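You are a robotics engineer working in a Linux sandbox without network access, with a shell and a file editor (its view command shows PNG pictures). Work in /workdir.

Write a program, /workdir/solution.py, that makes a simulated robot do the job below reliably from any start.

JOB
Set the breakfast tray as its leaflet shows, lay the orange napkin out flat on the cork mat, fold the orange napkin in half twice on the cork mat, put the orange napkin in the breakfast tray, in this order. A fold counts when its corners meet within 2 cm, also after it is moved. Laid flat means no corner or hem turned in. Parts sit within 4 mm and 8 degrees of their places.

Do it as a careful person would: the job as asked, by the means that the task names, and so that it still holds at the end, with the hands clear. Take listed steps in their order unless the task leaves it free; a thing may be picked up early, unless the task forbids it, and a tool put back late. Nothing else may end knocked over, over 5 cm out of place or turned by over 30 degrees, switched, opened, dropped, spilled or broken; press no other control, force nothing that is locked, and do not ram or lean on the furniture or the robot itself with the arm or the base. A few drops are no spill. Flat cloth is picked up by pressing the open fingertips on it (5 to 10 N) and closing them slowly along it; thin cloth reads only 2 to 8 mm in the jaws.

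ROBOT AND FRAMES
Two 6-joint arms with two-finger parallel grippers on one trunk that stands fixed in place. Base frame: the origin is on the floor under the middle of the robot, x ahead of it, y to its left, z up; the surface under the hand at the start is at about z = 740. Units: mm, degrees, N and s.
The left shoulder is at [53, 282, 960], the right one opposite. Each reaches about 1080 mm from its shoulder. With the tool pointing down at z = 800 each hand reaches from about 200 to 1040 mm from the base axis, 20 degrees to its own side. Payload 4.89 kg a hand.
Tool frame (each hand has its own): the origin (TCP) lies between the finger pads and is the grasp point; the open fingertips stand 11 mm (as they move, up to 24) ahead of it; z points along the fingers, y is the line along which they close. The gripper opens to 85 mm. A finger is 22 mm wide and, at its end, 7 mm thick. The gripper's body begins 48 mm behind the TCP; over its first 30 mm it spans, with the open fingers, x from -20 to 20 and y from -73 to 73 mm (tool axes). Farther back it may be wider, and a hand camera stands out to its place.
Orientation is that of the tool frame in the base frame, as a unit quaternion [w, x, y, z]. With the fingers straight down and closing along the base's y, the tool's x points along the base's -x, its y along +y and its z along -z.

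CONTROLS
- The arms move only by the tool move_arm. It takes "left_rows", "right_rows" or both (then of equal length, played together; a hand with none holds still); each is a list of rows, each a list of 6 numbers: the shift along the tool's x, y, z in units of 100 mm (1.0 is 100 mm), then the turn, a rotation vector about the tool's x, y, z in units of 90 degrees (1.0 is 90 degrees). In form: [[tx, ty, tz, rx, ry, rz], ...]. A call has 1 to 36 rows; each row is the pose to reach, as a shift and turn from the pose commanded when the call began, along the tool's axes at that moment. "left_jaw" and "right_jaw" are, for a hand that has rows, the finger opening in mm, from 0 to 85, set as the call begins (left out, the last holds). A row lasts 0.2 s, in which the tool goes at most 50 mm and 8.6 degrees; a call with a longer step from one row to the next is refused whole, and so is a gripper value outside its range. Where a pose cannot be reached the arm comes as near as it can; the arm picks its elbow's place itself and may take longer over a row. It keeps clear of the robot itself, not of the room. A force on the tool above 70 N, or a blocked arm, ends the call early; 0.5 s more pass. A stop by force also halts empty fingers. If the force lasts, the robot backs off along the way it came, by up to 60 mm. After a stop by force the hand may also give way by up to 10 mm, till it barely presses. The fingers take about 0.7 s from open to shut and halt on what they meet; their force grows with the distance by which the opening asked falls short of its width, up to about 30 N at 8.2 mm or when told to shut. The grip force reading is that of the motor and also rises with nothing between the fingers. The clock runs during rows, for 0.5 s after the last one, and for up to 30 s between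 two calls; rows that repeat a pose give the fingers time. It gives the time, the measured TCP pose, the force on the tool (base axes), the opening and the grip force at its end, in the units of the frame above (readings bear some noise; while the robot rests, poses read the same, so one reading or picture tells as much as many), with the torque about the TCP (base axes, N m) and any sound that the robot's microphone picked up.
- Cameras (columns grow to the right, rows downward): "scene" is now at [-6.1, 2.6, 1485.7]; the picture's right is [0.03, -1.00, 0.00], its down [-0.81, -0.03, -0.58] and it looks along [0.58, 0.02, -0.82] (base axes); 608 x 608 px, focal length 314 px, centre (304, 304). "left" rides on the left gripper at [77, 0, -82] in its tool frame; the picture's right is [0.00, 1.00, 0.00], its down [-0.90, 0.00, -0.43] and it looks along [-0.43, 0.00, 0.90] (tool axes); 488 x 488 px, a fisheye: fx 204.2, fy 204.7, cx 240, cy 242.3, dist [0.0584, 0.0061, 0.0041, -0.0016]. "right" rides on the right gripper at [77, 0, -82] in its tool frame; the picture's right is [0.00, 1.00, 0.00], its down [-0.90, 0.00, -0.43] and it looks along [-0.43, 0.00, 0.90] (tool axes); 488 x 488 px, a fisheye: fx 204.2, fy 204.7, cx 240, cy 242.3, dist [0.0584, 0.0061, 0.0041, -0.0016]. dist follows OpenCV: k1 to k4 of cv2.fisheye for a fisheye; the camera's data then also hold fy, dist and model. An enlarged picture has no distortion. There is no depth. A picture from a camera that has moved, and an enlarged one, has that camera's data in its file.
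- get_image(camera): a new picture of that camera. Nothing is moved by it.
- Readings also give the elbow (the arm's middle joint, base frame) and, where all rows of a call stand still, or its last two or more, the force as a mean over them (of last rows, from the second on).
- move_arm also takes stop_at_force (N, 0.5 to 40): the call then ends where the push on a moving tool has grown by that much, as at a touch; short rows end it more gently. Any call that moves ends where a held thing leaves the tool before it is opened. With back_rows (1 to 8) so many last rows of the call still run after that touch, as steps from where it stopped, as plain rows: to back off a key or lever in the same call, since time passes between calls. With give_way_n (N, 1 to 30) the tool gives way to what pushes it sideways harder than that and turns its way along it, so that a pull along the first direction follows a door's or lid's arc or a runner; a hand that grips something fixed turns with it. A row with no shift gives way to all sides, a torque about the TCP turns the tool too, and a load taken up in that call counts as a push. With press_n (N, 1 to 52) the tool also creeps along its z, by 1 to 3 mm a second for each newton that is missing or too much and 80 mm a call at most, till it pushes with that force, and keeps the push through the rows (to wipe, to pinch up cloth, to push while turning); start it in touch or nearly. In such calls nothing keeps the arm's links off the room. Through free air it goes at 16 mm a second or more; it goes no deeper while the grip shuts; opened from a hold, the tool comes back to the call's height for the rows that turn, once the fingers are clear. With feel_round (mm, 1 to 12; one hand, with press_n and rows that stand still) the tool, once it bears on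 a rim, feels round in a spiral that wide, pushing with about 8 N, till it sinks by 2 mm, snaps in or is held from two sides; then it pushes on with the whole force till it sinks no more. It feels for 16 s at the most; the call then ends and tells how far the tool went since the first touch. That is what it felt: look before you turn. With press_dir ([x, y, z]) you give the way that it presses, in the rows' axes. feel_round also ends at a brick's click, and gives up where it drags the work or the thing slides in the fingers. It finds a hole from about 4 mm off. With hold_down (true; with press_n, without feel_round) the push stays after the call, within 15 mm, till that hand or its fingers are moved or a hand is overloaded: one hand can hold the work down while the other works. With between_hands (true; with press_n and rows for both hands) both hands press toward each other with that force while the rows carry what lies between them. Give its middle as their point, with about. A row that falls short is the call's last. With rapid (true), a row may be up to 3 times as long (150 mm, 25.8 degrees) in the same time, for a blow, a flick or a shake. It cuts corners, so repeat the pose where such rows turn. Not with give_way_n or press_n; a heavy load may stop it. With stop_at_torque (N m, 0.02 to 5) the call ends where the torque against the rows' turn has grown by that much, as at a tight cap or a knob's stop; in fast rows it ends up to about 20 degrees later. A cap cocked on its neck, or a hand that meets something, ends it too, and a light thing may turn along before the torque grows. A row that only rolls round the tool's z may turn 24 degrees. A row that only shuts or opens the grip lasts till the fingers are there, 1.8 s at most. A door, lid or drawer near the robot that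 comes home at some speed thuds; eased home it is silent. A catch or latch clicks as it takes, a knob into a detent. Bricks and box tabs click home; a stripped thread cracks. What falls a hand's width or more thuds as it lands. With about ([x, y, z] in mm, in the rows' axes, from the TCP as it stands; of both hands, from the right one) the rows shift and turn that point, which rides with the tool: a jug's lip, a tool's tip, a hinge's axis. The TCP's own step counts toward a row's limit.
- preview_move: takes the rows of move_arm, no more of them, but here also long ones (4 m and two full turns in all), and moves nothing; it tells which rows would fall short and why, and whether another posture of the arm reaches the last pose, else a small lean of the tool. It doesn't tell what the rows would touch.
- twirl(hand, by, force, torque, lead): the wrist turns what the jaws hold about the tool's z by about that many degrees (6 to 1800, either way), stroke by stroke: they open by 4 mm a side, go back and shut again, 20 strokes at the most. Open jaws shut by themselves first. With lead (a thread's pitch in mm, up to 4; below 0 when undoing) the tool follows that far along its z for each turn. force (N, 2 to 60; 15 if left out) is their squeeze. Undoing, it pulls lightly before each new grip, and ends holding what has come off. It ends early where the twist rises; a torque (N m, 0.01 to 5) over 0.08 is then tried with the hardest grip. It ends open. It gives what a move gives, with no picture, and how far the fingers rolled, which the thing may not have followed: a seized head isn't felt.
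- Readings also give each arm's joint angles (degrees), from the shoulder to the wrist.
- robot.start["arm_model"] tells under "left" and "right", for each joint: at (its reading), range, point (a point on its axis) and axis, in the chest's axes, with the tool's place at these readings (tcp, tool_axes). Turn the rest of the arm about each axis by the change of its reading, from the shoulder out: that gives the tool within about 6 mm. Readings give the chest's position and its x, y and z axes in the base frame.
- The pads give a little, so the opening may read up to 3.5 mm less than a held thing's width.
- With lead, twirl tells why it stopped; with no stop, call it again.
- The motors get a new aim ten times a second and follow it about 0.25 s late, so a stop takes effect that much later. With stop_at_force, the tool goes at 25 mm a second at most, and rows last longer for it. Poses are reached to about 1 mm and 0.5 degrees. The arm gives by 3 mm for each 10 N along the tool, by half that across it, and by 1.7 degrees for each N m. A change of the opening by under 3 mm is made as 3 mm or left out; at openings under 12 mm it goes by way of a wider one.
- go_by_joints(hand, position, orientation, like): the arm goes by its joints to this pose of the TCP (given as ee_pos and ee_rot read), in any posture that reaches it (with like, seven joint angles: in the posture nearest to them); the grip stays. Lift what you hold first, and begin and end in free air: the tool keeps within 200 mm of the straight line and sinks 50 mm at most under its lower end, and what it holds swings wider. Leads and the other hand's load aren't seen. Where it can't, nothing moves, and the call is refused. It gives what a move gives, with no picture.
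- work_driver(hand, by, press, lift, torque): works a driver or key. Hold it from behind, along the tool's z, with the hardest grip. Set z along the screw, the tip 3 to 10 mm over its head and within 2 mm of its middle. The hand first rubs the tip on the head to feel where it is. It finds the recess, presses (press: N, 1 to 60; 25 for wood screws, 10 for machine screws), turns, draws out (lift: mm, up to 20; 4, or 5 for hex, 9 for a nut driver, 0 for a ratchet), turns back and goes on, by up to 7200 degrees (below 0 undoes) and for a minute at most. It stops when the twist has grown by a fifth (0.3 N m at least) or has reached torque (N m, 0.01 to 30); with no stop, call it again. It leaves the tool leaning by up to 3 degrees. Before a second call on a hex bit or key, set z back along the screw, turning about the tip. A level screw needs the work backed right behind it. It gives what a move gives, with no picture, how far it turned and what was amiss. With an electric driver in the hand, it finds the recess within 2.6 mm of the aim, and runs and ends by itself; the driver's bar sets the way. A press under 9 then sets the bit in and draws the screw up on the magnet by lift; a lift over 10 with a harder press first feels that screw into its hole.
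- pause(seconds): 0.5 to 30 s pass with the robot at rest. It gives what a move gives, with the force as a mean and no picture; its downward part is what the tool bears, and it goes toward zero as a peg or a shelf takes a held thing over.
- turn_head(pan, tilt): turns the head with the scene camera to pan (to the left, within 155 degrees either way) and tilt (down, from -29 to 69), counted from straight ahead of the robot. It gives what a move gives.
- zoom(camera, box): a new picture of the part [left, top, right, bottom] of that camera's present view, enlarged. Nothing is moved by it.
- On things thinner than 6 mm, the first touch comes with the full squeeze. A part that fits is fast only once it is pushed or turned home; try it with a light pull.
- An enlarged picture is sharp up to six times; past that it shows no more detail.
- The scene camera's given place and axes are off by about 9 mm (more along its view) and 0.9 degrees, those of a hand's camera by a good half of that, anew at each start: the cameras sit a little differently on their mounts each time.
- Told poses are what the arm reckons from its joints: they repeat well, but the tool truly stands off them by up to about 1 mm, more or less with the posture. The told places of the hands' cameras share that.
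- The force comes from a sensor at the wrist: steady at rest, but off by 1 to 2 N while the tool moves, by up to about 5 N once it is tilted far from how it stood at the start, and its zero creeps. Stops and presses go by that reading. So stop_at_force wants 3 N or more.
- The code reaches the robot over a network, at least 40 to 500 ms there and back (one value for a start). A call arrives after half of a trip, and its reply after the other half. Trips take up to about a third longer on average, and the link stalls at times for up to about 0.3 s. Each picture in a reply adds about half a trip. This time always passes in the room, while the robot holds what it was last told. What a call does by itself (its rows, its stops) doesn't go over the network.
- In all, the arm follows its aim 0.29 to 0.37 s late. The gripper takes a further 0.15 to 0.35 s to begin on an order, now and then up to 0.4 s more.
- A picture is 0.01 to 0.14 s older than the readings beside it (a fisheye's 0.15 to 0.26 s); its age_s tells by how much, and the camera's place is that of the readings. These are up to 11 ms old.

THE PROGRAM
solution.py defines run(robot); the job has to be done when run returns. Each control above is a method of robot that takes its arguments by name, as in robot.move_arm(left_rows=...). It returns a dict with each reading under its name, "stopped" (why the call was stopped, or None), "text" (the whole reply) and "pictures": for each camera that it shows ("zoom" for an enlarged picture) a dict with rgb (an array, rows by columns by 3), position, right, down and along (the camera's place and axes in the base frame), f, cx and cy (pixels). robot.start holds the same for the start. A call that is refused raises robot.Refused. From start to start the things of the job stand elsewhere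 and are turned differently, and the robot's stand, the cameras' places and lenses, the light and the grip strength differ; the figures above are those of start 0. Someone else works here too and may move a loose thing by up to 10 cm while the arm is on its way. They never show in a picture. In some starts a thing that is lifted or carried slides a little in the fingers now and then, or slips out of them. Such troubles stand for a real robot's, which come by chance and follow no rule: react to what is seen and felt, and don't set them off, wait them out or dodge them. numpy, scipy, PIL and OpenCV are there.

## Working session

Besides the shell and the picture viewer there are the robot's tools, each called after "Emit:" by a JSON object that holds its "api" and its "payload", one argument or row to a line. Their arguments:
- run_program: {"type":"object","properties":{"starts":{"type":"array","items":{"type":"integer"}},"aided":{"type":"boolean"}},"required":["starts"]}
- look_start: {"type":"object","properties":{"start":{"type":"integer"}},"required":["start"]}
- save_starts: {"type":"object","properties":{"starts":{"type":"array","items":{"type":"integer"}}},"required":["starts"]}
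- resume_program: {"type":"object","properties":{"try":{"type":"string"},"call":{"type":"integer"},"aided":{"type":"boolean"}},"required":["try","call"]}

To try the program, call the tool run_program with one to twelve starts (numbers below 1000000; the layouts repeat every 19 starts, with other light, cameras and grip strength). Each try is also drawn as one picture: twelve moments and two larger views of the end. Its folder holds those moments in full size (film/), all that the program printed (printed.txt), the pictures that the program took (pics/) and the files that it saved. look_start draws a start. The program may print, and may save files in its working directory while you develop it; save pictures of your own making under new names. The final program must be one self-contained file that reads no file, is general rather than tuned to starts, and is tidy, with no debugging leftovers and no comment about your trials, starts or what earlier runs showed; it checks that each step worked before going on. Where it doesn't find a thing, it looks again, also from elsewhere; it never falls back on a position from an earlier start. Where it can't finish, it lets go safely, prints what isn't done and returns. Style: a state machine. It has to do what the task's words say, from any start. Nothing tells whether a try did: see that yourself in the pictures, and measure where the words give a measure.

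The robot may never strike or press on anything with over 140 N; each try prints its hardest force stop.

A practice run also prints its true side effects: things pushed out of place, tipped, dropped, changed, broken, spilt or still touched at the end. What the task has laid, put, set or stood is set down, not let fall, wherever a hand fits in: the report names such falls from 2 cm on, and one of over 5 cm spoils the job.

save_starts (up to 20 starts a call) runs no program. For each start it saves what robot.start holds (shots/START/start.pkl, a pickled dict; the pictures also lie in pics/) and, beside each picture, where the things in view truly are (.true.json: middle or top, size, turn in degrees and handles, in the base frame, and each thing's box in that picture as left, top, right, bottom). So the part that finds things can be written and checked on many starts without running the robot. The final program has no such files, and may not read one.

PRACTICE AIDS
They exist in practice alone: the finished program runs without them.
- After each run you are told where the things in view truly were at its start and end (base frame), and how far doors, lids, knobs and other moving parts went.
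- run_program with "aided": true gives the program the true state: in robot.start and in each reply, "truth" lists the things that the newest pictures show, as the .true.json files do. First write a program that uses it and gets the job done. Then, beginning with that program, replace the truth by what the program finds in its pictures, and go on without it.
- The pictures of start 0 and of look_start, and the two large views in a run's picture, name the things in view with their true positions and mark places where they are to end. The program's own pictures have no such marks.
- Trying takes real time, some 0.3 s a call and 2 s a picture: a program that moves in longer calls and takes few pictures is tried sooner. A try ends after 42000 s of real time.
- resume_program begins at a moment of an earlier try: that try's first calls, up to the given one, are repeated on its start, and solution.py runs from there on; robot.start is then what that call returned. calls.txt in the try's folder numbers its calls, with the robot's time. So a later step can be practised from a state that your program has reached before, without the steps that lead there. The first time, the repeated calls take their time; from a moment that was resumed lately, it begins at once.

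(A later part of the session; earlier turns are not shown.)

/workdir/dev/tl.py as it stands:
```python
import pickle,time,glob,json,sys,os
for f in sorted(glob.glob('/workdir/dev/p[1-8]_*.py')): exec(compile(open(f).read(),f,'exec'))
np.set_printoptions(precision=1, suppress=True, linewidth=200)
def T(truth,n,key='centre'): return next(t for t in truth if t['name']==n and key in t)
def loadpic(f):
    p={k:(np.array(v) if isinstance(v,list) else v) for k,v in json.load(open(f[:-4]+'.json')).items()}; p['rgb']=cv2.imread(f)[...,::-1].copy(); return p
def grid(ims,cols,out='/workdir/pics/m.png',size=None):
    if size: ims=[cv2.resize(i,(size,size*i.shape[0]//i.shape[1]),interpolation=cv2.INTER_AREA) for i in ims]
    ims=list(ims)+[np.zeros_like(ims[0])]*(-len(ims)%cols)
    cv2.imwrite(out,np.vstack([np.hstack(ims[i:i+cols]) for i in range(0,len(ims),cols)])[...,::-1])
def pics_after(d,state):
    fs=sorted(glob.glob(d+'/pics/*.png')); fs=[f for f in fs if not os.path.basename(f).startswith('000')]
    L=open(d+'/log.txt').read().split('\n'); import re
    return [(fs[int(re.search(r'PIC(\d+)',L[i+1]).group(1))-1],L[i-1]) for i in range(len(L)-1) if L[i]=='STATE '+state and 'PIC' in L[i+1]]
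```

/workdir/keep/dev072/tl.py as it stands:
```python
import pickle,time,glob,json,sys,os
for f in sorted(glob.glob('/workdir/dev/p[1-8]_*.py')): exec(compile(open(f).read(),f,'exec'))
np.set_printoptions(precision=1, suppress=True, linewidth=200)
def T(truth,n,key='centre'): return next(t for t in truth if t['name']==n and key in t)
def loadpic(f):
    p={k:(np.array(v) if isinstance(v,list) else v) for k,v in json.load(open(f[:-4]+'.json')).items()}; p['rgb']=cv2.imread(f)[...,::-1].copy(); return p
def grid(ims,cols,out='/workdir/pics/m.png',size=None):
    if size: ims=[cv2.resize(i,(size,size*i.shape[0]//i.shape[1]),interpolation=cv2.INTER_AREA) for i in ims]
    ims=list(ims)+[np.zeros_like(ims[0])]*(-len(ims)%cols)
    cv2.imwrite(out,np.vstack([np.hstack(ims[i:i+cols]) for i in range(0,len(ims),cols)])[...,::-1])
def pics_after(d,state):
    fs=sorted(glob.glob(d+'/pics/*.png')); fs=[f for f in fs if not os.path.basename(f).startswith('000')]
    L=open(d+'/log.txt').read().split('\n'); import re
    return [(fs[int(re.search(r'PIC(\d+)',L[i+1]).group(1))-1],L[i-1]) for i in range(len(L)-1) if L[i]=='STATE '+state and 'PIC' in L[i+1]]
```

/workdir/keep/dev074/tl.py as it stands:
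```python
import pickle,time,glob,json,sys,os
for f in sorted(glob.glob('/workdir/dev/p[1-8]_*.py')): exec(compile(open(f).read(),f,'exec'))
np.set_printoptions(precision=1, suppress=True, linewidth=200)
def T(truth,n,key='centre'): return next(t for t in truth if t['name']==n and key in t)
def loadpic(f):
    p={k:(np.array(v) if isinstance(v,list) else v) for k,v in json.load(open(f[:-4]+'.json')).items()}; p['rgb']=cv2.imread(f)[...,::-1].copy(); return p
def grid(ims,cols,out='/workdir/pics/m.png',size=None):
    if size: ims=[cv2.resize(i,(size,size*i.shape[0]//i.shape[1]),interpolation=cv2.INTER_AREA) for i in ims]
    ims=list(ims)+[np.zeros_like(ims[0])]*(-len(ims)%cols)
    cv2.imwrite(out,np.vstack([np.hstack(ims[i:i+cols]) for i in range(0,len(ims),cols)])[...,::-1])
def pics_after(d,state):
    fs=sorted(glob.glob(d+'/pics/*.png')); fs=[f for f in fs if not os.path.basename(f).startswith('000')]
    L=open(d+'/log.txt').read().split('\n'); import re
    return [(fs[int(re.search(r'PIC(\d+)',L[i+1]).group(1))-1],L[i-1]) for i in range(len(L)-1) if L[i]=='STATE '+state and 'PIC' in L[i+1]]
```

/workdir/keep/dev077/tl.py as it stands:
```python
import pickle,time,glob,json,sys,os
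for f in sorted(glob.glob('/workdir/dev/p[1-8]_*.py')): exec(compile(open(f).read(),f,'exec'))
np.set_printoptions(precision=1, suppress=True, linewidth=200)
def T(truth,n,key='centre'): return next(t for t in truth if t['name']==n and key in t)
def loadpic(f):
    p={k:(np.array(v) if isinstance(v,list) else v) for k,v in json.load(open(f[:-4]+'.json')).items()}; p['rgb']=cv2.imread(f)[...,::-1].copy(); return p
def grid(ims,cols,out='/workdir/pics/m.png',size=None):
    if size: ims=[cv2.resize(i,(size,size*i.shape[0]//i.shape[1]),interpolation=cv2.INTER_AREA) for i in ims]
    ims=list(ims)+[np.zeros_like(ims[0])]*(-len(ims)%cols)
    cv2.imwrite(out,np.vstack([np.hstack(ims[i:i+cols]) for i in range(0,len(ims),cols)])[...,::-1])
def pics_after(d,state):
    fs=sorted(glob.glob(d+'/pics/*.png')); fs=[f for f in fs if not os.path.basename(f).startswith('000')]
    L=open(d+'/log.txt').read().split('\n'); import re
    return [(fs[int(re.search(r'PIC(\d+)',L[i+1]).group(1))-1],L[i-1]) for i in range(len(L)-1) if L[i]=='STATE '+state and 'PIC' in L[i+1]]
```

```bash
cd /workdir; sed -n 330,630p dev/p7_napkin.py; cat dev/p4_cloth.py
```

```text
                self.press_corner(tip, bearing(cloth.centre - tip), 3)
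            return self.inspect_napkin
        if self.spreadings < 4 and any(map(cloth.is_blunt, tips)) and self.near_sides():
            return self.turn_over
        return self.fold_once

    def regroup(self):
        """Goes on with a hand that still has the napkin, if there is one."""
        holders = [hand for hand in self.holds if self.body.opening(hand) > 0.4]
        self.release(set(SIDE) - set(holders[:1]))
        self.approach({}, 85)
        self.length = LONGEST_HANG
        return self.draw_out if holders else self.inspect_napkin

    def take_heap(self):
        self.length = 0.9 * NAPKIN_SIDE
        hand = self.best_hand(self.cloth.centre)
        middle = Corner(self.cloth.centre, bearing(self.cloth.centre - shoulder(hand)) + 90)
        return self.draw_out if self.seize({hand: middle}) else self.inspect_napkin

    def draw_out(self):
        """Hangs the napkin from one hand and lays it out long; a corner ends up as its tail."""
        (holder,), (self.worker,) = self.holds, set(SIDE) - set(self.holds)
        tail, way = self.plan_lay(0, self.length, 140, self.worker, range(0, 360, 15))
        self.expected = tail + 0.55 * self.length * heading(way)
        self.cloth = self.lay(tail, way, 0, self.length, 140) and self.watch(tail + 100 * heading(way), 200)
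        if self.cloth:
            reach = norm(self.holds[holder].tip - self.cloth.outline).max()
            if reach < 0.91 * NAPKIN_SIDE:
                self.release()
            if reach < NAPKIN_SIDE / 2:
                self.cloth = self.watch(self.cloth.centre, 200)
        if not self.cloth:
            return self.inspect_napkin
        self.tail = self.cloth.farthest_corner(-heading(way))
        return self.take_edge

    def take_edge(self):
        """Pinches the straighter of the two edges that meet at the tail; a tight bundle is taken nearer its tip."""
        tries = self.attempt("get hold of an edge of the napkin", 24)
        self.length = LONGEST_HANG
        self.worker = self.best_hand(self.tail.tip, self.mat.point(0, 300))
        clearance = CORNER_CLEARANCE if self.cloth.area > 0.22 * NAPKIN_SIDE ** 2 else CORNER_CLEARANCE / 2
        edges = [self.cloth.along_from(self.tail, way * clearance) for way in (-1, 1)]
        edge, other = sorted(edges, key=lambda edge: abs(edge.angle - 180) - norm(edge.tip - self.tail.tip)
                             - 0.1 * edge.tip @ self.mat.ahead + 50 * (abs(self.mat.outside_by(edge.tip)) < 30))
        if not self.seize({self.worker: beside(edge, 13 + 6 * (tries % 3 == 2))}):
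            return self.regroup if tries % 2 else self.inspect_napkin
        if (edge.tip - other.tip) @ self.mat.ahead > 0:
            self.worker = OTHER[self.worker]
        return self.lay_across if len(self.holds) == 2 else self.draw_out

    def lay_across(self):
        """Stretches the napkin between both hands, and lays it down with its tail toward the robot."""
        width, length = norm(level(self.holds["left"].tip - self.holds["right"].tip)) - 20, 0.8 * NAPKIN_SIDE
        tail, way = self.plan_lay(width, length, 70, self.worker, range(-45, 46, 15))
        if not self.lay(tail, way, width, length, 70, slack=True):
            return self.regroup
        self.expected = (self.holds["left"].tip + self.holds["right"].tip - length * heading(way)) / 2 - 6 * UP
        self.release([self.worker])
        self.cloth = self.watch(self.expected, 230)
        if not self.cloth or self.near_sides():
            return self.inspect_napkin
        self.tail = self.cloth.farthest_corner(-heading(way - 25 * SIDE[self.worker]))
        return self.take_next_edge

    def take_next_edge(self):
        """Moves the free hand on to the edge on its own side of the tail; now and then it starts afresh."""
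        if self.attempt("work along the napkin's edges", 32) % 4 == 3:
            return self.regroup
        hand, self.worker = self.worker, OTHER[self.worker]
        edge = self.cloth.along_from(self.tail, -SIDE[hand] * CORNER_CLEARANCE)
        return self.lay_across if self.seize({hand: beside(edge, 10)}) else self.regroup

    def seize_sides(self):
        return self.seize(self.share_out([beside(edge) for edge in self.near_sides()], lambda grip: grip.tip))

    def take_sides(self):
        return self.spread if self.seize_sides() else self.sides_missed

    def turn_over(self):
        """Has the napkin laid on its other face, so that what is tucked under comes on top."""
        self.just_spread = False
        return self.lay_across if self.seize_sides() else self.sides_missed

    def sides_missed(self):
        """Looks again, and after every second miss starts afresh from the napkin's middle."""
        self.release()
        return self.take_heap if self.attempt("get hold of the napkin's sides", 12) % 2 else self.inspect_napkin

    def spread(self):
        """Lays the napkin toward the robot, so that the flap in front of the hands unfolds over the table's edge."""
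        length = NAPKIN_SIDE - CORNER_CLEARANCE - RIDGE
        width = norm(self.holds["left"].tip - self.holds["right"].tip) - 8
        tail = self.mat.point(TABLE_FRONT - 30 + length, 0, MAT_Z)
        self.expected = self.mat.point(-80, 0, MAT_Z)
        if not self.lay(tail, self.mat.yaw + 180, width, length, 90, slack=True, flap=40):
            return self.regroup
        self.release(self.share_out([self.mat.point(100, 0, MAT_Z)]))
        self.cloth = self.watch(self.expected, 220)
        if not self.cloth or self.cloth.area < 0.5 * NAPKIN_SIDE ** 2:
            return self.regroup
        self.release()
        self.spreadings += 1
        self.just_spread, self.gaps = True, []
        return self.slide_back

    def slide_back(self):
        """Presses on the napkin near its far hem, and slides it to the middle of the mat."""
        body = self.body
        hem = self.cloth.side_facing(self.mat.ahead)
        start, end = hem.tip - 40 * self.mat.ahead, self.mat.point(NAPKIN_SIDE / 2 - 40, 0, MAT_Z)
        hand = self.best_hand(start, end)
        hold = Hold(start, self.mat.yaw)
        last = poised(hand, hold._replace(tip=end), 85, 3)
        first = Pose(last.p + start - end, last.R)
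        if self.approach({hand: above(first, 40)}, 85) and body.move({hand: [first]}, 120):
            body.stay([hand], 2, press_n=4)
            body.nudge({hand: end - start}, 16, press_n=4)
            body.nudge({hand: 30 * UP}, 2)
        self.expected = self.mat.point(0, 0, MAT_Z)
        return self.inspect_napkin


class NapkinServing(NapkinSpreading):
    """States that fold the napkin and put it in the tray."""

    def __init__(self, body):
        super().__init__(body)
        self.closed_side = None
        self.bite = self.grips_tried = 0

    def scoop_hold(self, left, slant, ahead, up, opening):
        """The hand, and the slanted hold that has its lower fingertip this far from the table's edge."""
        tip = self.mat.point(TABLE_FRONT + ahead, left, TABLE_Z + up)
        hand = self.best_hand(self.mat.point(200, left))
        yaw = turned_to(bearing(tip - shoulder(hand)), self.mat.yaw)
        across = spin(self.mat.left, -slant) @ self.mat.ahead
        return hand, Hold(tip + opening / 2 * across, yaw, slant * np.sign(wrap(self.mat.yaw - yaw)))

    def scoop_way(self, left, slant):
        """The hand, its opening, and the poses that take its lower finger under the jutting end."""
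        opening = SCOOP_GAPE / np.sin(np.radians(slant))
        holds = [self.scoop_hold(left, slant, *place, opening) for place in SCOOP]
        return holds[0][0], opening, [leaning(*hold, opening) for hold in holds]

    def scoop_slant(self, left):
        """The greatest slant for which the trunk leaves room; 0 if there is none."""
        for slant in range(55, 33, -3):
            hand, _, poses = self.scoop_way(left, slant)
            if all(clear_of_trunk(hand, pose) for pose in poses):
                return slant
        return 0

    def plan_strip(self):
        """Where to lay the napkin once folded: if the trunk leaves room, with one end over the table's edge."""
        left = max((0, -20, -40), key=lambda left: self.scoop_slant(left + 15))
        return self.mat.point(TABLE_FRONT - JUT + NAPKIN_SIDE / 2 if self.scoop_slant(left + 15) else 0, left, MAT_Z)

    def far_hand(self, turn):
        """The hand that takes the side facing `turn`, which is to be the strip's far end."""
        return self.best_hand(self.mat.point(NAPKIN_SIDE / 2, 0)) if turn == 0 else "left" if turn > 0 else "right"

    def fold_cost(self, turn):
        """How ill it suits to fold the napkin turned by so much: a curled corner must not end on top."""
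        curls = np.maximum(np.roll(self.gaps, -turn // 90) - 6, 0)
        far, half = self.far_hand(turn), NAPKIN_SIDE / 2 * self.mat.ahead
        places = (far, self.expected + half), (OTHER[far], self.cloth.centre - spin(UP, turn) @ half)
        return curls @ CURL_WEIGHTS + abs(turn) / 45 + sum(strain(*place) ** 2 for place in places) / 1000

    def fold_once(self):
        """Pinches up both ends of the fold line, and lays the two hanging halves down on each other."""
        self.steps_done, self.grips_tried, self.expected = 2, -1, self.plan_strip()
        mat, half, turn = self.mat, NAPKIN_SIDE / 2, min((0, 90, -90), key=self.fold_cost)
        far = self.far_hand(turn)
        sides = {far: mat.ahead, OTHER[far]: -mat.ahead}
        edges = {hand: beside(self.cloth.side_facing(spin(UP, turn) @ side)) for hand, side in sides.items()}
        width = norm(edges["left"].tip - edges["right"].tip)
        if not self.pinch(edges, yaw=mat.yaw + turn if turn else None):
            return self.inspect_napkin
        laid = self.lay(self.expected + half / 2 * mat.left, mat.yaw - 90, width, half - RIDGE, 70, sides=sides)
        return self.check_strip if laid else self.regroup

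    def check_strip(self):
        self.release()
        self.cloth, half = self.watch(self.expected, 210), NAPKIN_SIDE / 2
        self.grips_tried += 1
        if not (self.grips_tried < 3 and self.cloth
                and self.cloth.is_neat((half - 11, half + 11), (NAPKIN_SIDE - 18, NAPKIN_SIDE + 18), 20)):
            return self.inspect_napkin
        return self.scoop_end if self.jut() > 5 else self.sweep_end

    def strip_end(self, sign):
        """The place to hold at the strip's far (1) or near (-1) end."""
        outward = sign * self.mat.ahead
        crease = self.cloth.corner_facing(outward - self.mat.left)
        bulge = ((self.cloth.outline[norm(self.cloth.outline - crease) < 80] - crease) @ self.mat.left).min()
        return self.cloth.edge_near(crease + (83 + bulge) * self.mat.left, bearing(-outward))

    def jut(self):
        return TABLE_FRONT + NAPKIN_SIDE - self.mat.local(self.strip_end(1).tip)[0]

    def scoop_end(self):
        """Brings a finger up under the end that juts over the table's edge, and grips both layers flat."""
        body, left = self.body, self.mat.local(self.strip_end(-1).tip)[1]
        slant = max(self.scoop_slant(left) - 7 * self.grips_tried, 31)
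        hand, opening, (ready, *way_in) = self.scoop_way(left, slant)
        if not (self.approach({hand: ready}, opening) and body.move({hand: way_in}, 60, settle=1)):
            return self.check_strip
        for narrower in np.linspace(opening, 20, 4)[1:]:
            _, hold = self.scoop_hold(left, slant, *SCOOP[-1], narrower)
            body.move({hand: [body.pose(hand), leaning(hand, hold, narrower)]}, 15, narrower)
        body.stay([hand], jaws=0)
        self.holds[hand], self.bite = hold, self.jut()
        return self.fold_twice if self.gripping() else self.check_strip

    def sweep_end(self):
        """Sweeps up an end that lies on the mat."""
        end, self.bite = self.strip_end(-1), TWO_LAYERS.depth + TWO_LAYERS.opening / 2
        hand = self.best_hand(end.tip, self.strip_end(1).tip)
        return self.fold_twice if self.pinch({hand: end}, TWO_LAYERS) else self.check_strip

    def fold_twice(self):
        """Turns the held end of the strip over onto the other end."""
        (hand, (start, yaw, slant)), = self.holds.items()
        ahead, far_end = self.mat.ahead, self.strip_end(1).tip
        open_corner = self.cloth.farthest_corner(ahead + 0.6 * self.mat.left).tip
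        span = ((open_corner - start) @ ahead - self.bite + 4) * ahead + 5 * self.mat.left
        holds = [Hold(at_height(start + share * span, MAT_Z + 12 + rise * norm(span)), yaw, tilt * slant)
                 for share, rise, tilt in PAGE_TURN]
        if self.carry([{hand: hold} for hold in holds], 100):
            self.body.stay([hand], jaws=20)
            self.body.move({hand: [leaning(hand, holds[-1]._replace(tip=holds[-1].tip + 12 * (ahead + UP)))]}, 30)
        self.release()
        self.expected, self.closed_side = far_end - NAPKIN_SIDE / 4 * ahead, heading(self.mat.yaw - 135)
        self.cloth = self.watch(self.expected, 160)
        return self.press_top_corner if self.is_square() else self.inspect_napkin

    def is_square(self):
        side = (NAPKIN_SIDE / 2 - 12, NAPKIN_SIDE / 2 + 21)
        return self.cloth is not None and self.cloth.is_neat(side, side, 16)

    def press_top_corner(self):
        """Presses down the one corner that no other layer weighs on."""
        tip = self.cloth.corner_facing(-self.closed_side)
        self.press_corner(tip, bearing(self.cloth.centre - tip), 11)
        self.cloth = self.watch(self.cloth.centre, 160)
        return self.check_tray if self.is_square() else self.inspect_napkin

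    def check_tray(self):
        """Makes sure where the tray stands now."""
        self.attempt("find the tray again", 3)
        self.steps_done = 3
        self.approach({"right": camera_over("right", self.tray.point(-30, 30, 1050), self.tray.yaw)}, 85)
        rough = find_slab(self.body.look("right"), TRAY_SIZE, self.tray.centre, self.tray.yaw)
        view = self.body.zoom("right", circle(self.tray.centre, 250))
        tray, seen = max((refine_slab(view, guess) for guess in (self.tray, rough) if guess), key=lambda fit: fit[1])
        if seen < 0.3:
            return self.check_tray
        self.tray = tray
        return self.serve

    def serve(self):
        """Draws the folded napkin by its closed corner, low over the rim and into the tray."""
        self.attempt("put the napkin in the tray", 6)
        corner = self.cloth.corner_facing(self.closed_side)
        way, goal, lead = bearing(corner - self.cloth.centre), self.tray.point(0, 38, TRAY_FLOOR_Z), 74.0
        if self.pinch({"right": Corner(corner, way + 180)}, FOUR_LAYERS):
            stages = [self.lifted(20)]
            tip, yaw, _ = self.holds["right"]
            while norm(goal - tip + lead * heading(way)) > 110 and len(stages) < 25:
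                turn = np.clip(wrap(bearing(goal - tip) - way), -20, 20)
                way, yaw = way + turn, yaw + turn
                tip = at_height(tip + 30 * heading(way), MAT_Z + 45)
                stages.append({"right": Hold(tip, yaw)})
            stages += [{"right": Hold(goal + share * lead * heading(way) + height * UP, yaw)}
                       for share, height in ((0.3, 35), (1, 10))][len(stages) == 1:]
            self.carry(stages, 80)
            self.closed_side = heading(way + wrap(yaw_of(self.body.pose("right")) - yaw))
            self.expected = at_height(self.body.fingertips("right") - lead * self.closed_side, TRAY_FLOOR_Z)
        self.release()
        return self.check_served

    def check_served(self):
        self.cloth = self.watch(self.expected, 160)
        if not self.is_square():
            return self.inspect_napkin
        if self.tray.outside_by(self.cloth.outline).max() > 0:
            return self.serve
        self.steps_done = 4
        return None

    def stand_clear(self):
        """Sets down whatever the hands hold, and takes them away from the work."""
        self.release()
        if self.holding():
            self.start_over()
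        self.approach({}, 85)

# ------------------------------------------------------------------ napkin

NAPKIN_SIDE = 292.0

# inward: the bearing that halves the corner's angle; index: its place on the outline.
Corner = namedtuple("Corner", "tip inward angle index", defaults=(180.0, 0))


class Cloth:
    """The napkin's outline on the mat's level, as points 1 mm apart that run anticlockwise."""

    def __init__(self, outline, view=None):
        self.view = view
        closed = np.vstack([outline, outline[:1]])
        if cv2.contourArea(np.float32(outline[:, :2]), oriented=True) < 0:
            closed = closed[::-1]
        along = np.r_[0, np.cumsum(norm(np.diff(closed, axis=0)))]
        self.outline = np.column_stack([np.interp(np.arange(along[-1]), along, c) for c in closed.T])
        flat = np.float32(self.outline[:, :2])
        moments = cv2.moments(flat)
        self.area = moments["m00"]
        self.centre = vec(moments["m10"] / self.area, moments["m01"] / self.area, outline[0, 2])

    def stretch(self, index, first, last):
        return self.outline[(index + np.linspace(first, last, abs(last - first) + 1).astype(int)) % len(self.outline)]

    def bends(self, span=24):
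        """The inner angle at each point of the outline."""
        before, after = (np.roll(self.outline, k, axis=0) - self.outline for k in (span, -span))
        return (bearing(before) - bearing(after)) % 360

    def corner(self, index):
        tip = self.outline[index]
        sides = [unit(self.stretch(index, 22 * k, 40 * k).mean(0) - self.stretch(index, 4 * k, 22 * k).mean(0))
                 for k in (-1, 1)]
        inward = unit(np.cross(UP, sides[1] - sides[0]))
        near = self.stretch(index, -10, 10)
        tip = tip + inward * ((near - tip) @ inward).min()
        return Corner(tip, bearing(inward), abs(wrap(bearing(sides[0]) - bearing(sides[1]))), index)

    def corners(self, widest=125):
        bends = self.bends()
        sharpest = np.min([np.roll(bends, k) for k in range(-18, 19)], axis=0)
        return [self.corner(index) for index in np.flatnonzero((bends == sharpest) & (bends < widest))]

    def farthest_corner(self, direction):
        """The corner that stands out most that way; sharp ones count as farther."""
        return self.corner(int(np.argmax(self.outline @ direction - 0.4 * np.maximum(self.bends(), 95))))

    def along_from(self, corner, distance):
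        """The point of the outline that far on from a corner."""
        index = (corner.index + int(distance)) % len(self.outline)
        first, *_, last = near = self.stretch(index, -25, 25)
        return Corner(near[10:-10].mean(0), bearing(last - first) + 90, self.bends(32)[index], index)

    def sides_by_hem(self, facing, depth):
        """Both sides' points at a depth from a whole, straight hem that faces roughly that way; or None."""
        turns = facing + np.arange(-60, 61)
        reach = heading(turns) @ self.outline.T
        depths = reach.max(1, keepdims=True) - reach
        best = np.argmax(np.maximum(14 - depths, 0).sum(1))
        hem = depths[best][depths[best] < 14]
        near = depths[best] - np.median(hem) < depth
        ends = [self.along_from(self.corner(index), 0) for index in np.flatnonzero(near != np.roll(near, 1))]
        if len(hem) < 0.65 * NAPKIN_SIDE or len(ends) != 2:
            return None
        square = all(abs(wrap(end.inward - turns[best] - 90, 180.0)) < 22 for end in ends)
        return ends if square and -32 < norm(ends[0].tip - ends[1].tip) - NAPKIN_SIDE < 22 else None

    def frame(self):
        """The corners, in turn, where the straight parts of a four-sided outline would meet."""
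        yaw = cv2.minAreaRect(np.float32(self.outline[:, :2]))[2]
        marks = sorted(int(np.argmax(self.outline @ heading(yaw + turn))) for turn in (45, 135, 225, 315))
        lines = []
        for mark, length in zip(marks, np.diff(marks, append=marks[0] + len(self.outline))):
            side = self.stretch(mark, int(0.12 * length), int(0.88 * length) + 2)
            dx, dy, x, y = cv2.fitLine(np.float32(side[:, :2]), cv2.DIST_L1, 0, 0.01, 0.01).ravel()
            lines.append(vec(-dy, dx, dy * x - dx * y))
        crossings = np.cross(np.roll(lines, 1, axis=0), lines)
        return np.array([at_height(p / (p[2] or 1e-9), self.centre[2]) for p in crossings])

    def gap_to(self, point):
        return norm(self.outline - point).min()

    def is_blunt(self, corner):
        """Whether a corner is cut off by a fold, rather than pointed."""
        outward = unit(corner - self.centre)
        reach = self.outline @ outward
        return np.ptp(self.outline[reach > reach.max() - 6] @ np.cross(UP, outward)) > 29

    def ridges(self):
        """The area of the shadow lines that flaps and rumples draw well inside the outline."""
        plan = Plan(self.centre, 170)
        shade = np.log(self.view.sample(Colours(self.view.rgb).light, plan.points) + 10)
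        steep = np.hypot(*np.gradient(cv2.GaussianBlur(shade, (0, 0), 1.0)))
        inside = cv2.fillPoly(np.zeros(shade.shape, np.uint8), [np.int32((self.outline - plan.origin)[:, :2])], 1)
        steep = steep[cv2.erode(inside, disc(20)) > 0]
        return np.sum(steep > max(0.03, 3.5 * np.median(steep)))

    def measures(self, short, long, bluntness):
        """Whether the outline is a rectangle with sides in these ranges and no corner cut off by more."""
        frame = self.frame()
        lengths = np.sort(norm(frame - np.roll(frame, 1, axis=0)))
        return (short[0] < lengths[0] and lengths[1] < short[1] and long[0] < lengths[2] and lengths[3] < long[1]
                and abs(norm(frame[0] - frame[2]) - norm(frame[1] - frame[3])) < 20
                and max(map(self.gap_to, frame)) < bluntness
                and self.area > 0.96 * cv2.contourArea(np.float32(frame[:, :2])))

    def is_neat(self, short, long, bluntness):
        return self.measures(short, long, bluntness) and self.ridges() < 700

    def edge_near(self, point, inward):
        """The point, shifted along the bearing `inward` onto the outline."""
        nearby = self.outline[np.argsort(norm(self.outline - point))[:40]].mean(0)
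        return Corner(point + (nearby - point) @ heading(inward) * heading(inward), inward)

    def middles(self):
        """The middles of the four sides, in turn."""
        tips = [self.outline[np.argmax(self.outline @ (corner - self.centre))] for corner in self.frame()]
        return [self.edge_near((first + last) / 2, bearing(last - first) + 90)
                for first, last in zip(tips, np.roll(tips, -1, axis=0))]

    def side_facing(self, direction):
        return max(self.middles(), key=lambda middle: middle.tip @ direction)

    def corner_facing(self, direction):
        return max(self.frame(), key=lambda corner: corner @ direction)


def find_cloth(view, around, half):
    """The largest orange patch within `half` of a place, or None."""
    plan = Plan(around, half, half / 500)
    mask = view.sample(255 * Colours(view.rgb).mask(-5, 24.5, 0.28), plan.points) > 127
    mask = cv2.morphologyEx(np.uint8(mask), cv2.MORPH_CLOSE, disc(2))
    found = outlines(cv2.morphologyEx(mask, cv2.MORPH_OPEN, disc(2)))
    if not found or cv2.contourArea(found[0]) * plan.step ** 2 < 400:
        return None
    return Cloth(plan.point(found[0][::4, 0]), view)
```

```bash
cd /workdir; ls runs | grep 077; ls runs/077_start204 | head; sed -n 95,150p runs/077_start204/calls.txt | cut -c1-260
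```

```text
077_start194
077_start195
077_start196
077_start197
077_start198
077_start199
077_start200
077_start201
077_start202
077_start203
077_start204
077_start205
calls.txt
film
film.png
pics
printed.txt
solution.py
95 154.3 s move_arm
96 154.5 s zoom
97 155.7 s move_arm
98 158.6 s move_arm
99 159.9 s move_arm
100 161.3 s move_arm
101 166.9 s move_arm
102 167.1 s zoom
103 170.3 s move_arm
104 173.3 s move_arm
105 174.6 s move_arm
106 176.4 s move_arm
107 180.7 s move_arm
108 180.9 s get_image
109 181.2 s zoom
110 185.3 s move_arm
111 185.5 s zoom
112 189.1 s move_arm
113 189.4 s zoom
114 189.6 s zoom
115 193.3 s move_arm
116 193.5 s zoom
117 193.8 s zoom
118 197.8 s move_arm
119 198.0 s zoom
120 198.3 s zoom
121 204.1 s move_arm
122 204.3 s zoom
123 204.8 s zoom
124 205.4 s zoom
125 205.9 s zoom
126 206.7 s zoom
127 207.1 s zoom
128 207.8 s zoom
129 208.2 s zoom
130 208.7 s zoom
131 220.3 s move_arm
132 220.6 s zoom
133 223.4 s move_arm
134 223.7 s zoom
135 227.0 s move_arm
136 227.2 s zoom
137 227.7 s zoom
138 228.3 s zoom
139 229.1 s zoom
140 229.8 s zoom
141 230.3 s zoom
142 231.0 s zoom
143 231.5 s zoom
144 231.9 s zoom
145 244.9 s move_arm
146 245.2 s zoom
147 250.4 s move_arm
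148 250.7 s zoom
149 255.0 s move_arm
150 255.2 s zoom
```

```bash
cd /workdir; cat dev/ua.py; grep -n -i "stop\|force" runs/077_start200/calls.txt | cut -c1-220 | grep -v stop_at_force | head -20; cat runs/077_start200/printed.txt
```

```text
exec(open('/workdir/dev/tl.py').read())
import sys,os
from multiprocessing import Pool
def one(d):
    seq=[]
    for f in sorted(glob.glob(d+'/pics/*_zoom.png')):
        v=View(loadpic(f))
        if v.position[2]<930: continue
        c=v.on_plane(np.array([244.,244.]),MAT_Z); half=244/v.pixels_per_mm(MAT_Z)
        if half<130 or norm(c)>1500: continue
        cl=find_cloth(v,c,min(half*1.2,330))
        if cl and cl.area>.12*292**2 and v.shows(cl.outline,3).all(): seq.append((f,cl.area/292**2,cl,v))
    flat=[i for i,s in enumerate(seq) if s[1]>.9]
    ims=[]
    if flat:
        i=flat[-1]; pick=[seq[i]]+seq[i+1:i+2]+seq[-2:]
        for f,a,cl,v in pick:
            p=v.project(cl.outline); lo,hi=p.min(0),p.max(0); m=(lo+hi)/2; r=max(hi-lo)/2*1.12
            M=np.array([[1,0,r-m[0]],[0,1,r-m[1]]])*S/(2*r)
            im=cv2.warpAffine(np.uint8(v.rgb)[...,::-1].copy(),M,(S,S),flags=cv2.INTER_AREA)
            cv2.putText(im,d.split('start')[1]+' '+os.path.basename(f)[:3],(2,12),0,.45,(255,255,255),1); ims.append(im)
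    while len(ims)<4: ims.append(np.zeros((S,S,3),np.uint8))
    return d,' '.join('%.0f'%(100*s[1]) for s in seq),np.hstack(ims)
S=180
ds=sorted(glob.glob('/workdir/runs/%s_*'%sys.argv[1]))
with Pool(6) as p: R=p.map(one,ds)
for d,s,_ in R: print(d.split('start')[1],s)
rows=[r[2] for r in R]
if len(rows)%2: rows.append(rows[0]*0)
cv2.imwrite('/workdir/pics/m.png',np.vstack([np.hstack(rows[i:i+2]) for i in range(0,len(rows),2)]))
```

```bash
cd /workdir; ls runs/077_start204/pics | sed -n 150,215p | tr '\n' ' '; echo; ls runs/077_start204/pics | wc -l; ls runs/077_start204/film; sed -n 78,96p runs/077_start204/calls.txt | tr '\n' ';'
```

```text
188_zoom.png 189_zoom.json 189_zoom.png 192_zoom.json 192_zoom.png 194_zoom.json 194_zoom.png 196_zoom.json 196_zoom.png 198_zoom.json 198_zoom.png 200_zoom.json 200_zoom.png 201_zoom.json 201_zoom.png 202_zoom.json 202_zoom.png 204_zoom.json 204_zoom.png 205_zoom.json 205_zoom.png 206_zoom.json 206_zoom.png 207_zoom.json 207_zoom.png 208_zoom.json 208_zoom.png 209_zoom.json 209_zoom.png 211_zoom.json 211_zoom.png 214_zoom.json 214_zoom.png 216_zoom.json 216_zoom.png 218_zoom.json 218_zoom.png 220_zoom.json 220_zoom.png 221_zoom.json 221_zoom.png 222_zoom.json 222_zoom.png 223_zoom.json 223_zoom.png 224_zoom.json 224_zoom.png 225_zoom.json 225_zoom.png 226_zoom.json 226_zoom.png 227_zoom.json 227_zoom.png 228_zoom.json 228_zoom.png 231_zoom.json 231_zoom.png 233_zoom.json 233_zoom.png 235_zoom.json 235_zoom.png 237_zoom.json 237_zoom.png 245_zoom.json 245_zoom.png 253_zoom.json 
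228
00_0s.png
01_32s.png
02_50s.png
03_75s.png
04_101s.png
05_123s.png
06_156s.png
07_189s.png
08_258s.png
09_332s.png
10_390s.png
11_477s.png
78 127.8 s zoom;79 129.9 s move_arm;80 130.8 s move_arm;81 131.8 s move_arm;82 132.7 s move_arm;83 133.6 s move_arm;84 134.6 s move_arm;85 136.3 s move_arm;86 137.7 s move_arm;87 139.4 s move_arm;88 139.6 s zoom;89 143.7 s move_arm;90 143.9 s zoom;91 147.7 s move_arm;92 147.9 s zoom;93 150.9 s move_arm;94 151.1 s zoom;95 154.3 s move_arm;96 154.5 s zoom;
```

```bash
cd /workdir; cat mont.py; cat dev/tl.py; cat dev/dbg.py; cat dev/e9.py; cat mf fin
```

```text
import sys
from PIL import Image
import numpy as np
# usage: mont.py out cols size files...
out=sys.argv[1]; cols=int(sys.argv[2]); size=int(sys.argv[3]); fs=sys.argv[4:]
from PIL import ImageDraw
rows=(len(fs)+cols-1)//cols
M=Image.new('RGB',(cols*size,rows*size))
for i,f in enumerate(fs):
    im=Image.open(f).convert('RGB'); s=size/max(im.size); im=im.resize((int(im.size[0]*s),int(im.size[1]*s)),Image.LANCZOS)
    d=ImageDraw.Draw(im); t=f.replace('runs/','').replace('pics/','').replace('.png',''); d.rectangle([0,0,6*len(t)+4,12],fill=(0,0,0)); d.text((2,0),t,fill=(255,255,0))
    M.paste(im,((i%cols)*size,(i//cols)*size))
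M.save(out)
import pickle,time,glob,json,sys,os
for f in sorted(glob.glob('/workdir/dev/p[1-8]_*.py')): exec(compile(open(f).read(),f,'exec'))
np.set_printoptions(precision=1, suppress=True, linewidth=200)
def T(truth,n,key='centre'): return next(t for t in truth if t['name']==n and key in t)
def loadpic(f):
    p={k:(np.array(v) if isinstance(v,list) else v) for k,v in json.load(open(f[:-4]+'.json')).items()}; p['rgb']=cv2.imread(f)[...,::-1].copy(); return p
def grid(ims,cols,out='/workdir/pics/m.png',size=None):
    if size: ims=[cv2.resize(i,(size,size*i.shape[0]//i.shape[1]),interpolation=cv2.INTER_AREA) for i in ims]
    ims=list(ims)+[np.zeros_like(ims[0])]*(-len(ims)%cols)
    cv2.imwrite(out,np.vstack([np.hstack(ims[i:i+cols]) for i in range(0,len(ims),cols)])[...,::-1])
def pics_after(d,state):
    fs=sorted(glob.glob(d+'/pics/*.png')); fs=[f for f in fs if not os.path.basename(f).startswith('000')]
    L=open(d+'/log.txt').read().split('\n'); import re
    return [(fs[int(re.search(r'PIC(\d+)',L[i+1]).group(1))-1],L[i-1]) for i in range(len(L)-1) if L[i]=='STATE '+state and 'PIC' in L[i+1]]

# ---- dev logging
import time, pickle, traceback
np.set_printoptions(precision=1, suppress=True, linewidth=200)
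T0=time.time()
def LOG(*a):
    with open('log.txt','a') as f: print(*a,file=f)
class Spy:
    def __init__(s,r):
        s._r=r; s.start=r.start; s.Refused=r.Refused; s.n=0; s.truth=r.start.get('truth'); s.t=0; s.npic=0
        if 'left_ee_pos' not in s.start: s.start=s.pause(seconds=0.5)
    def thing(s,n,key='centre'): return next((t for t in s.truth or [] if t['name']==n and key in t),None)
    def __getattr__(s,name):
        def call(**k):
            r=getattr(s._r,name)(**k); s.n+=1; s.t=r.get('time_s',s.t)
            if r.get('truth'): s.truth=r['truth']
            m=f"  [{s.n} {s.t}s r{time.time()-T0:.0f}] {name} "+' '.join(f"{a.replace('left','l').replace('right','r')}={len(v) if a.endswith('rows') else (round(v,1) if isinstance(v,float) else v)}" for a,v in k.items() if a!='box')
            for h in SIDE:
                if h+'_rows' in k and h+'_ee_pos' in r: m+=f" | {h[0]} {r[h+'_ee_pos']} o{r[h+'_opening']} g{r[h+'_gripper_force']} F{r[h+'_ft_force']}"
            if r['pictures']: s.npic+=1; m+=f' PIC{s.npic}'
            for l in r['text'].split('\n'):
                if not l.startswith(('time_s','left_','right_','chest','head','left joints','right joints','taken')) and 'has an f' not in l and l.strip(): m+='\n     TEXT '+l[:200]
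            t=s.thing('orange napkin')
            if t and t.get('own_corners')!=s.__dict__.get('last'):
                s.last=t.get('own_corners'); m+=f"\n     nap {[[int(v) for v in c] for c in t['own_corners']]} {t.get('lies_open')} {t.get('top_z')}"
            LOG(m); return r
        return call
def traced(name,fmt=str):
    f=globals()[name]
    def g(*a,**k):
        r=f(*a,**k); LOG('    ->',name,fmt(r)); return r
    globals()[name]=g
traced('find_things',lambda r:[(t.kind,np.round(t.foot,1).tolist()) for t in r]); traced('triangulate'); traced('paleness')
traced('refine_slab',lambda r:(np.round(r[0].place,2).tolist(),round(r[1],2)))
def _cal(r):
    pickle.dump((r[0],r[1].place,r[2].place),open('cal.pkl','wb')); return ({k:np.round(v,3).tolist() for k,v in r[0].items()},np.round(r[1].place,2).tolist(),np.round(r[2].place,2).tolist(),round(r[3],2))
traced('calibrate',_cal)
def drive(job,state,until=(),limit=1e9,real=1e9):
    try:
        while state is not None and state.__name__ not in until and job.body.robot.t<limit and time.time()-T0<real:
            LOG('STATE',state.__name__); STATE[0]=state.__name__; n=state.__name__; state=state()
            if n.startswith(('fold_','check_s','inspect_n','press_top')) and job.cloth:
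                report(job,n)
                if not n.startswith('ins'):
                    h=min(SIDE,key=lambda h:job.body.pose(h).p[2])
                    for p in ([np.array(job.body.robot.thing('orange napkin')['own_corners'][0])] if n!='fold_once' and job.body.robot.truth else []):
                        v=job.body.zoom(h,circle(p,60)); NPIC[0]+=1; cv2.imwrite('c%02dz.jpg'%NPIC[0],np.uint8(np.clip(v.rgb[...,::-1],0,255)))
    except Exception:
        LOG(traceback.format_exc()); print(traceback.format_exc()[-200:])
    return state

NPIC=[0]; STATE=['']
_fc=find_cloth
def find_cloth(view,around,half):
    cl=_fc(view,around,half); im=np.uint8(np.clip(view.rgb,0,255)); NPIC[0]+=1
    if cl:
        for c in cl.corners():
            a,b=np.int32(view.project(np.array([c.tip,c.tip-12*heading(c.inward)])))
            cv2.line(im,a,b,(0,255,0),2); cv2.putText(im,'%d'%c.angle,b,0,.6,(255,255,255),2)
        LOG('    -> cloth',NPIC[0],'area %.3f'%(cl.area/NAPKIN_SIDE**2),[(np.round(c.tip[:2]).tolist(),int(c.angle)) for c in cl.corners()] if half>100 else '')
    cv2.putText(im,STATE[0],(5,480),0,.8,(255,255,0),2)
    cv2.imwrite('c%02d%s.jpg'%(NPIC[0],'w' if half>100 else 'h'),im[...,::-1]); return cl

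def snap(job,p,r=60):
    v=job.body.zoom('scene',circle(p,r)); NPIC[0]+=1; cv2.imwrite('c%02ds.jpg'%NPIC[0],np.uint8(np.clip(v.rgb[...,::-1],0,255)))
def report(job,what):
    t=job.body.robot.thing('orange napkin'); cl=job.cloth; f=cl.frame()
    m=f"RESULT {what} sides {norm(f-np.roll(f,1,0))} gaps {np.array([cl.gap_to(p) for p in f])}"
    if t:
        C=np.array(t['own_corners']); m+=f" | open {t['lies_open']} top {t['top_z']} z {C[:,2]} d01,12,23,30,02,13 {np.array([norm(C[a]-C[b]) for a,b in ((0,1),(1,2),(2,3),(3,0),(0,2),(1,3))])}"
    LOG(m)
_tt=ClothHandling.tauten
def _tauten(job):
    g=_tt(job); LOG('    -> TAUT gain %.0f span %.0f'%(g,norm(job.holds['left'].tip-job.holds['right'].tip)),job.body.readings['left_ft_force'],job.body.readings['right_ft_force']); return g
ClothHandling.tauten=_tauten
_cg=NapkinSpreading.inspect_corners
def inspect_corners(job):
    r=_cg(job); LOG('GAPS FR FL NL NR',[round(g) for g in np.roll(job.gaps,-1)],''.join('B' if job.cloth.is_blunt(job.cloth.corner_facing(heading(job.mat.yaw+a))) else '-' for a in (-45,45,135,-135))); return r
NapkinSpreading.inspect_corners=inspect_corners
_fh=NapkinServing.fold_once
def fold_once(job):
    job.expected=job.plan_strip(); LOG('TURN',min((0,90,-90),key=job.fold_cost),[round(job.fold_cost(t),1) for t in (0,90,-90)]); return _fh(job)
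NapkinServing.fold_once=fold_once

_c=ClothHandling.carry
def _carry(job,st,*a,**k):
    if STATE[0]=='fold_twice':
        b=job.body; h=list(job.holds)[0]; NPIC[0]+=1; cv2.imwrite('c%02dg.jpg'%NPIC[0],np.uint8(np.clip(b.zoom(h,circle(b.fingertips(h),45)).rgb[...,::-1],0,255)))
    r=_c(job,st,*a,**k)
    if STATE[0]=='fold_twice': snap(job,list(job.holds.values())[0].tip-60*job.mat.ahead,130)
    return r
ClothHandling.carry=_carry
def run(robot):
    spy=Spy(robot); job=NapkinServing(Body(spy))
    s=drive(job,job.find_mat,real=70*60)
    s=drive(job,s,until=('take_heap','take_edge','take_next_edge'),real=90*60)
    LOG('END',job.steps_done); print('steps',job.steps_done); job.stand_clear()
#!/bin/bash
# full job with logging
cd /workdir; ./mk p1_base.py p2_see.py p3_parts.py p4_cloth.py p5_body.py p6_tray.py p7_napkin.py dbg.py e9.py
#!/bin/bash
cd /workdir; ./mk p1_base.py p2_see.py p3_parts.py p4_cloth.py p5_body.py p6_tray.py p7_napkin.py p9_main.py
```

```bash
cd /workdir; d=runs/077_start204; ls $d/pics/*.png | sed 's/.*\///' | sed -n 30,60p | tr '\n' ' '; python3 mont.py pics/m.png 4 300 $d/film/05_123s.png $d/film/06_156s.png $d/film/07_189s.png $d/film/08_258s.png $(ls $d/pics/*.png | sed -n 36,47p)
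```

```text
108_zoom.png 110_zoom.png 113_zoom.png 115_zoom.png 117_zoom.png 125_zoom.png 132_right.png 133_zoom.png 135_zoom.png 138_zoom.png 139_zoom.png 141_zoom.png 142_zoom.png 144_zoom.png 145_zoom.png 148_zoom.png 149_zoom.png 150_zoom.png 151_zoom.png 152_zoom.png 153_zoom.png 154_zoom.png 155_zoom.png 156_zoom.png 159_zoom.png 161_zoom.png 163_zoom.png 164_zoom.png 165_zoom.png 166_zoom.png 167_zoom.png 
```

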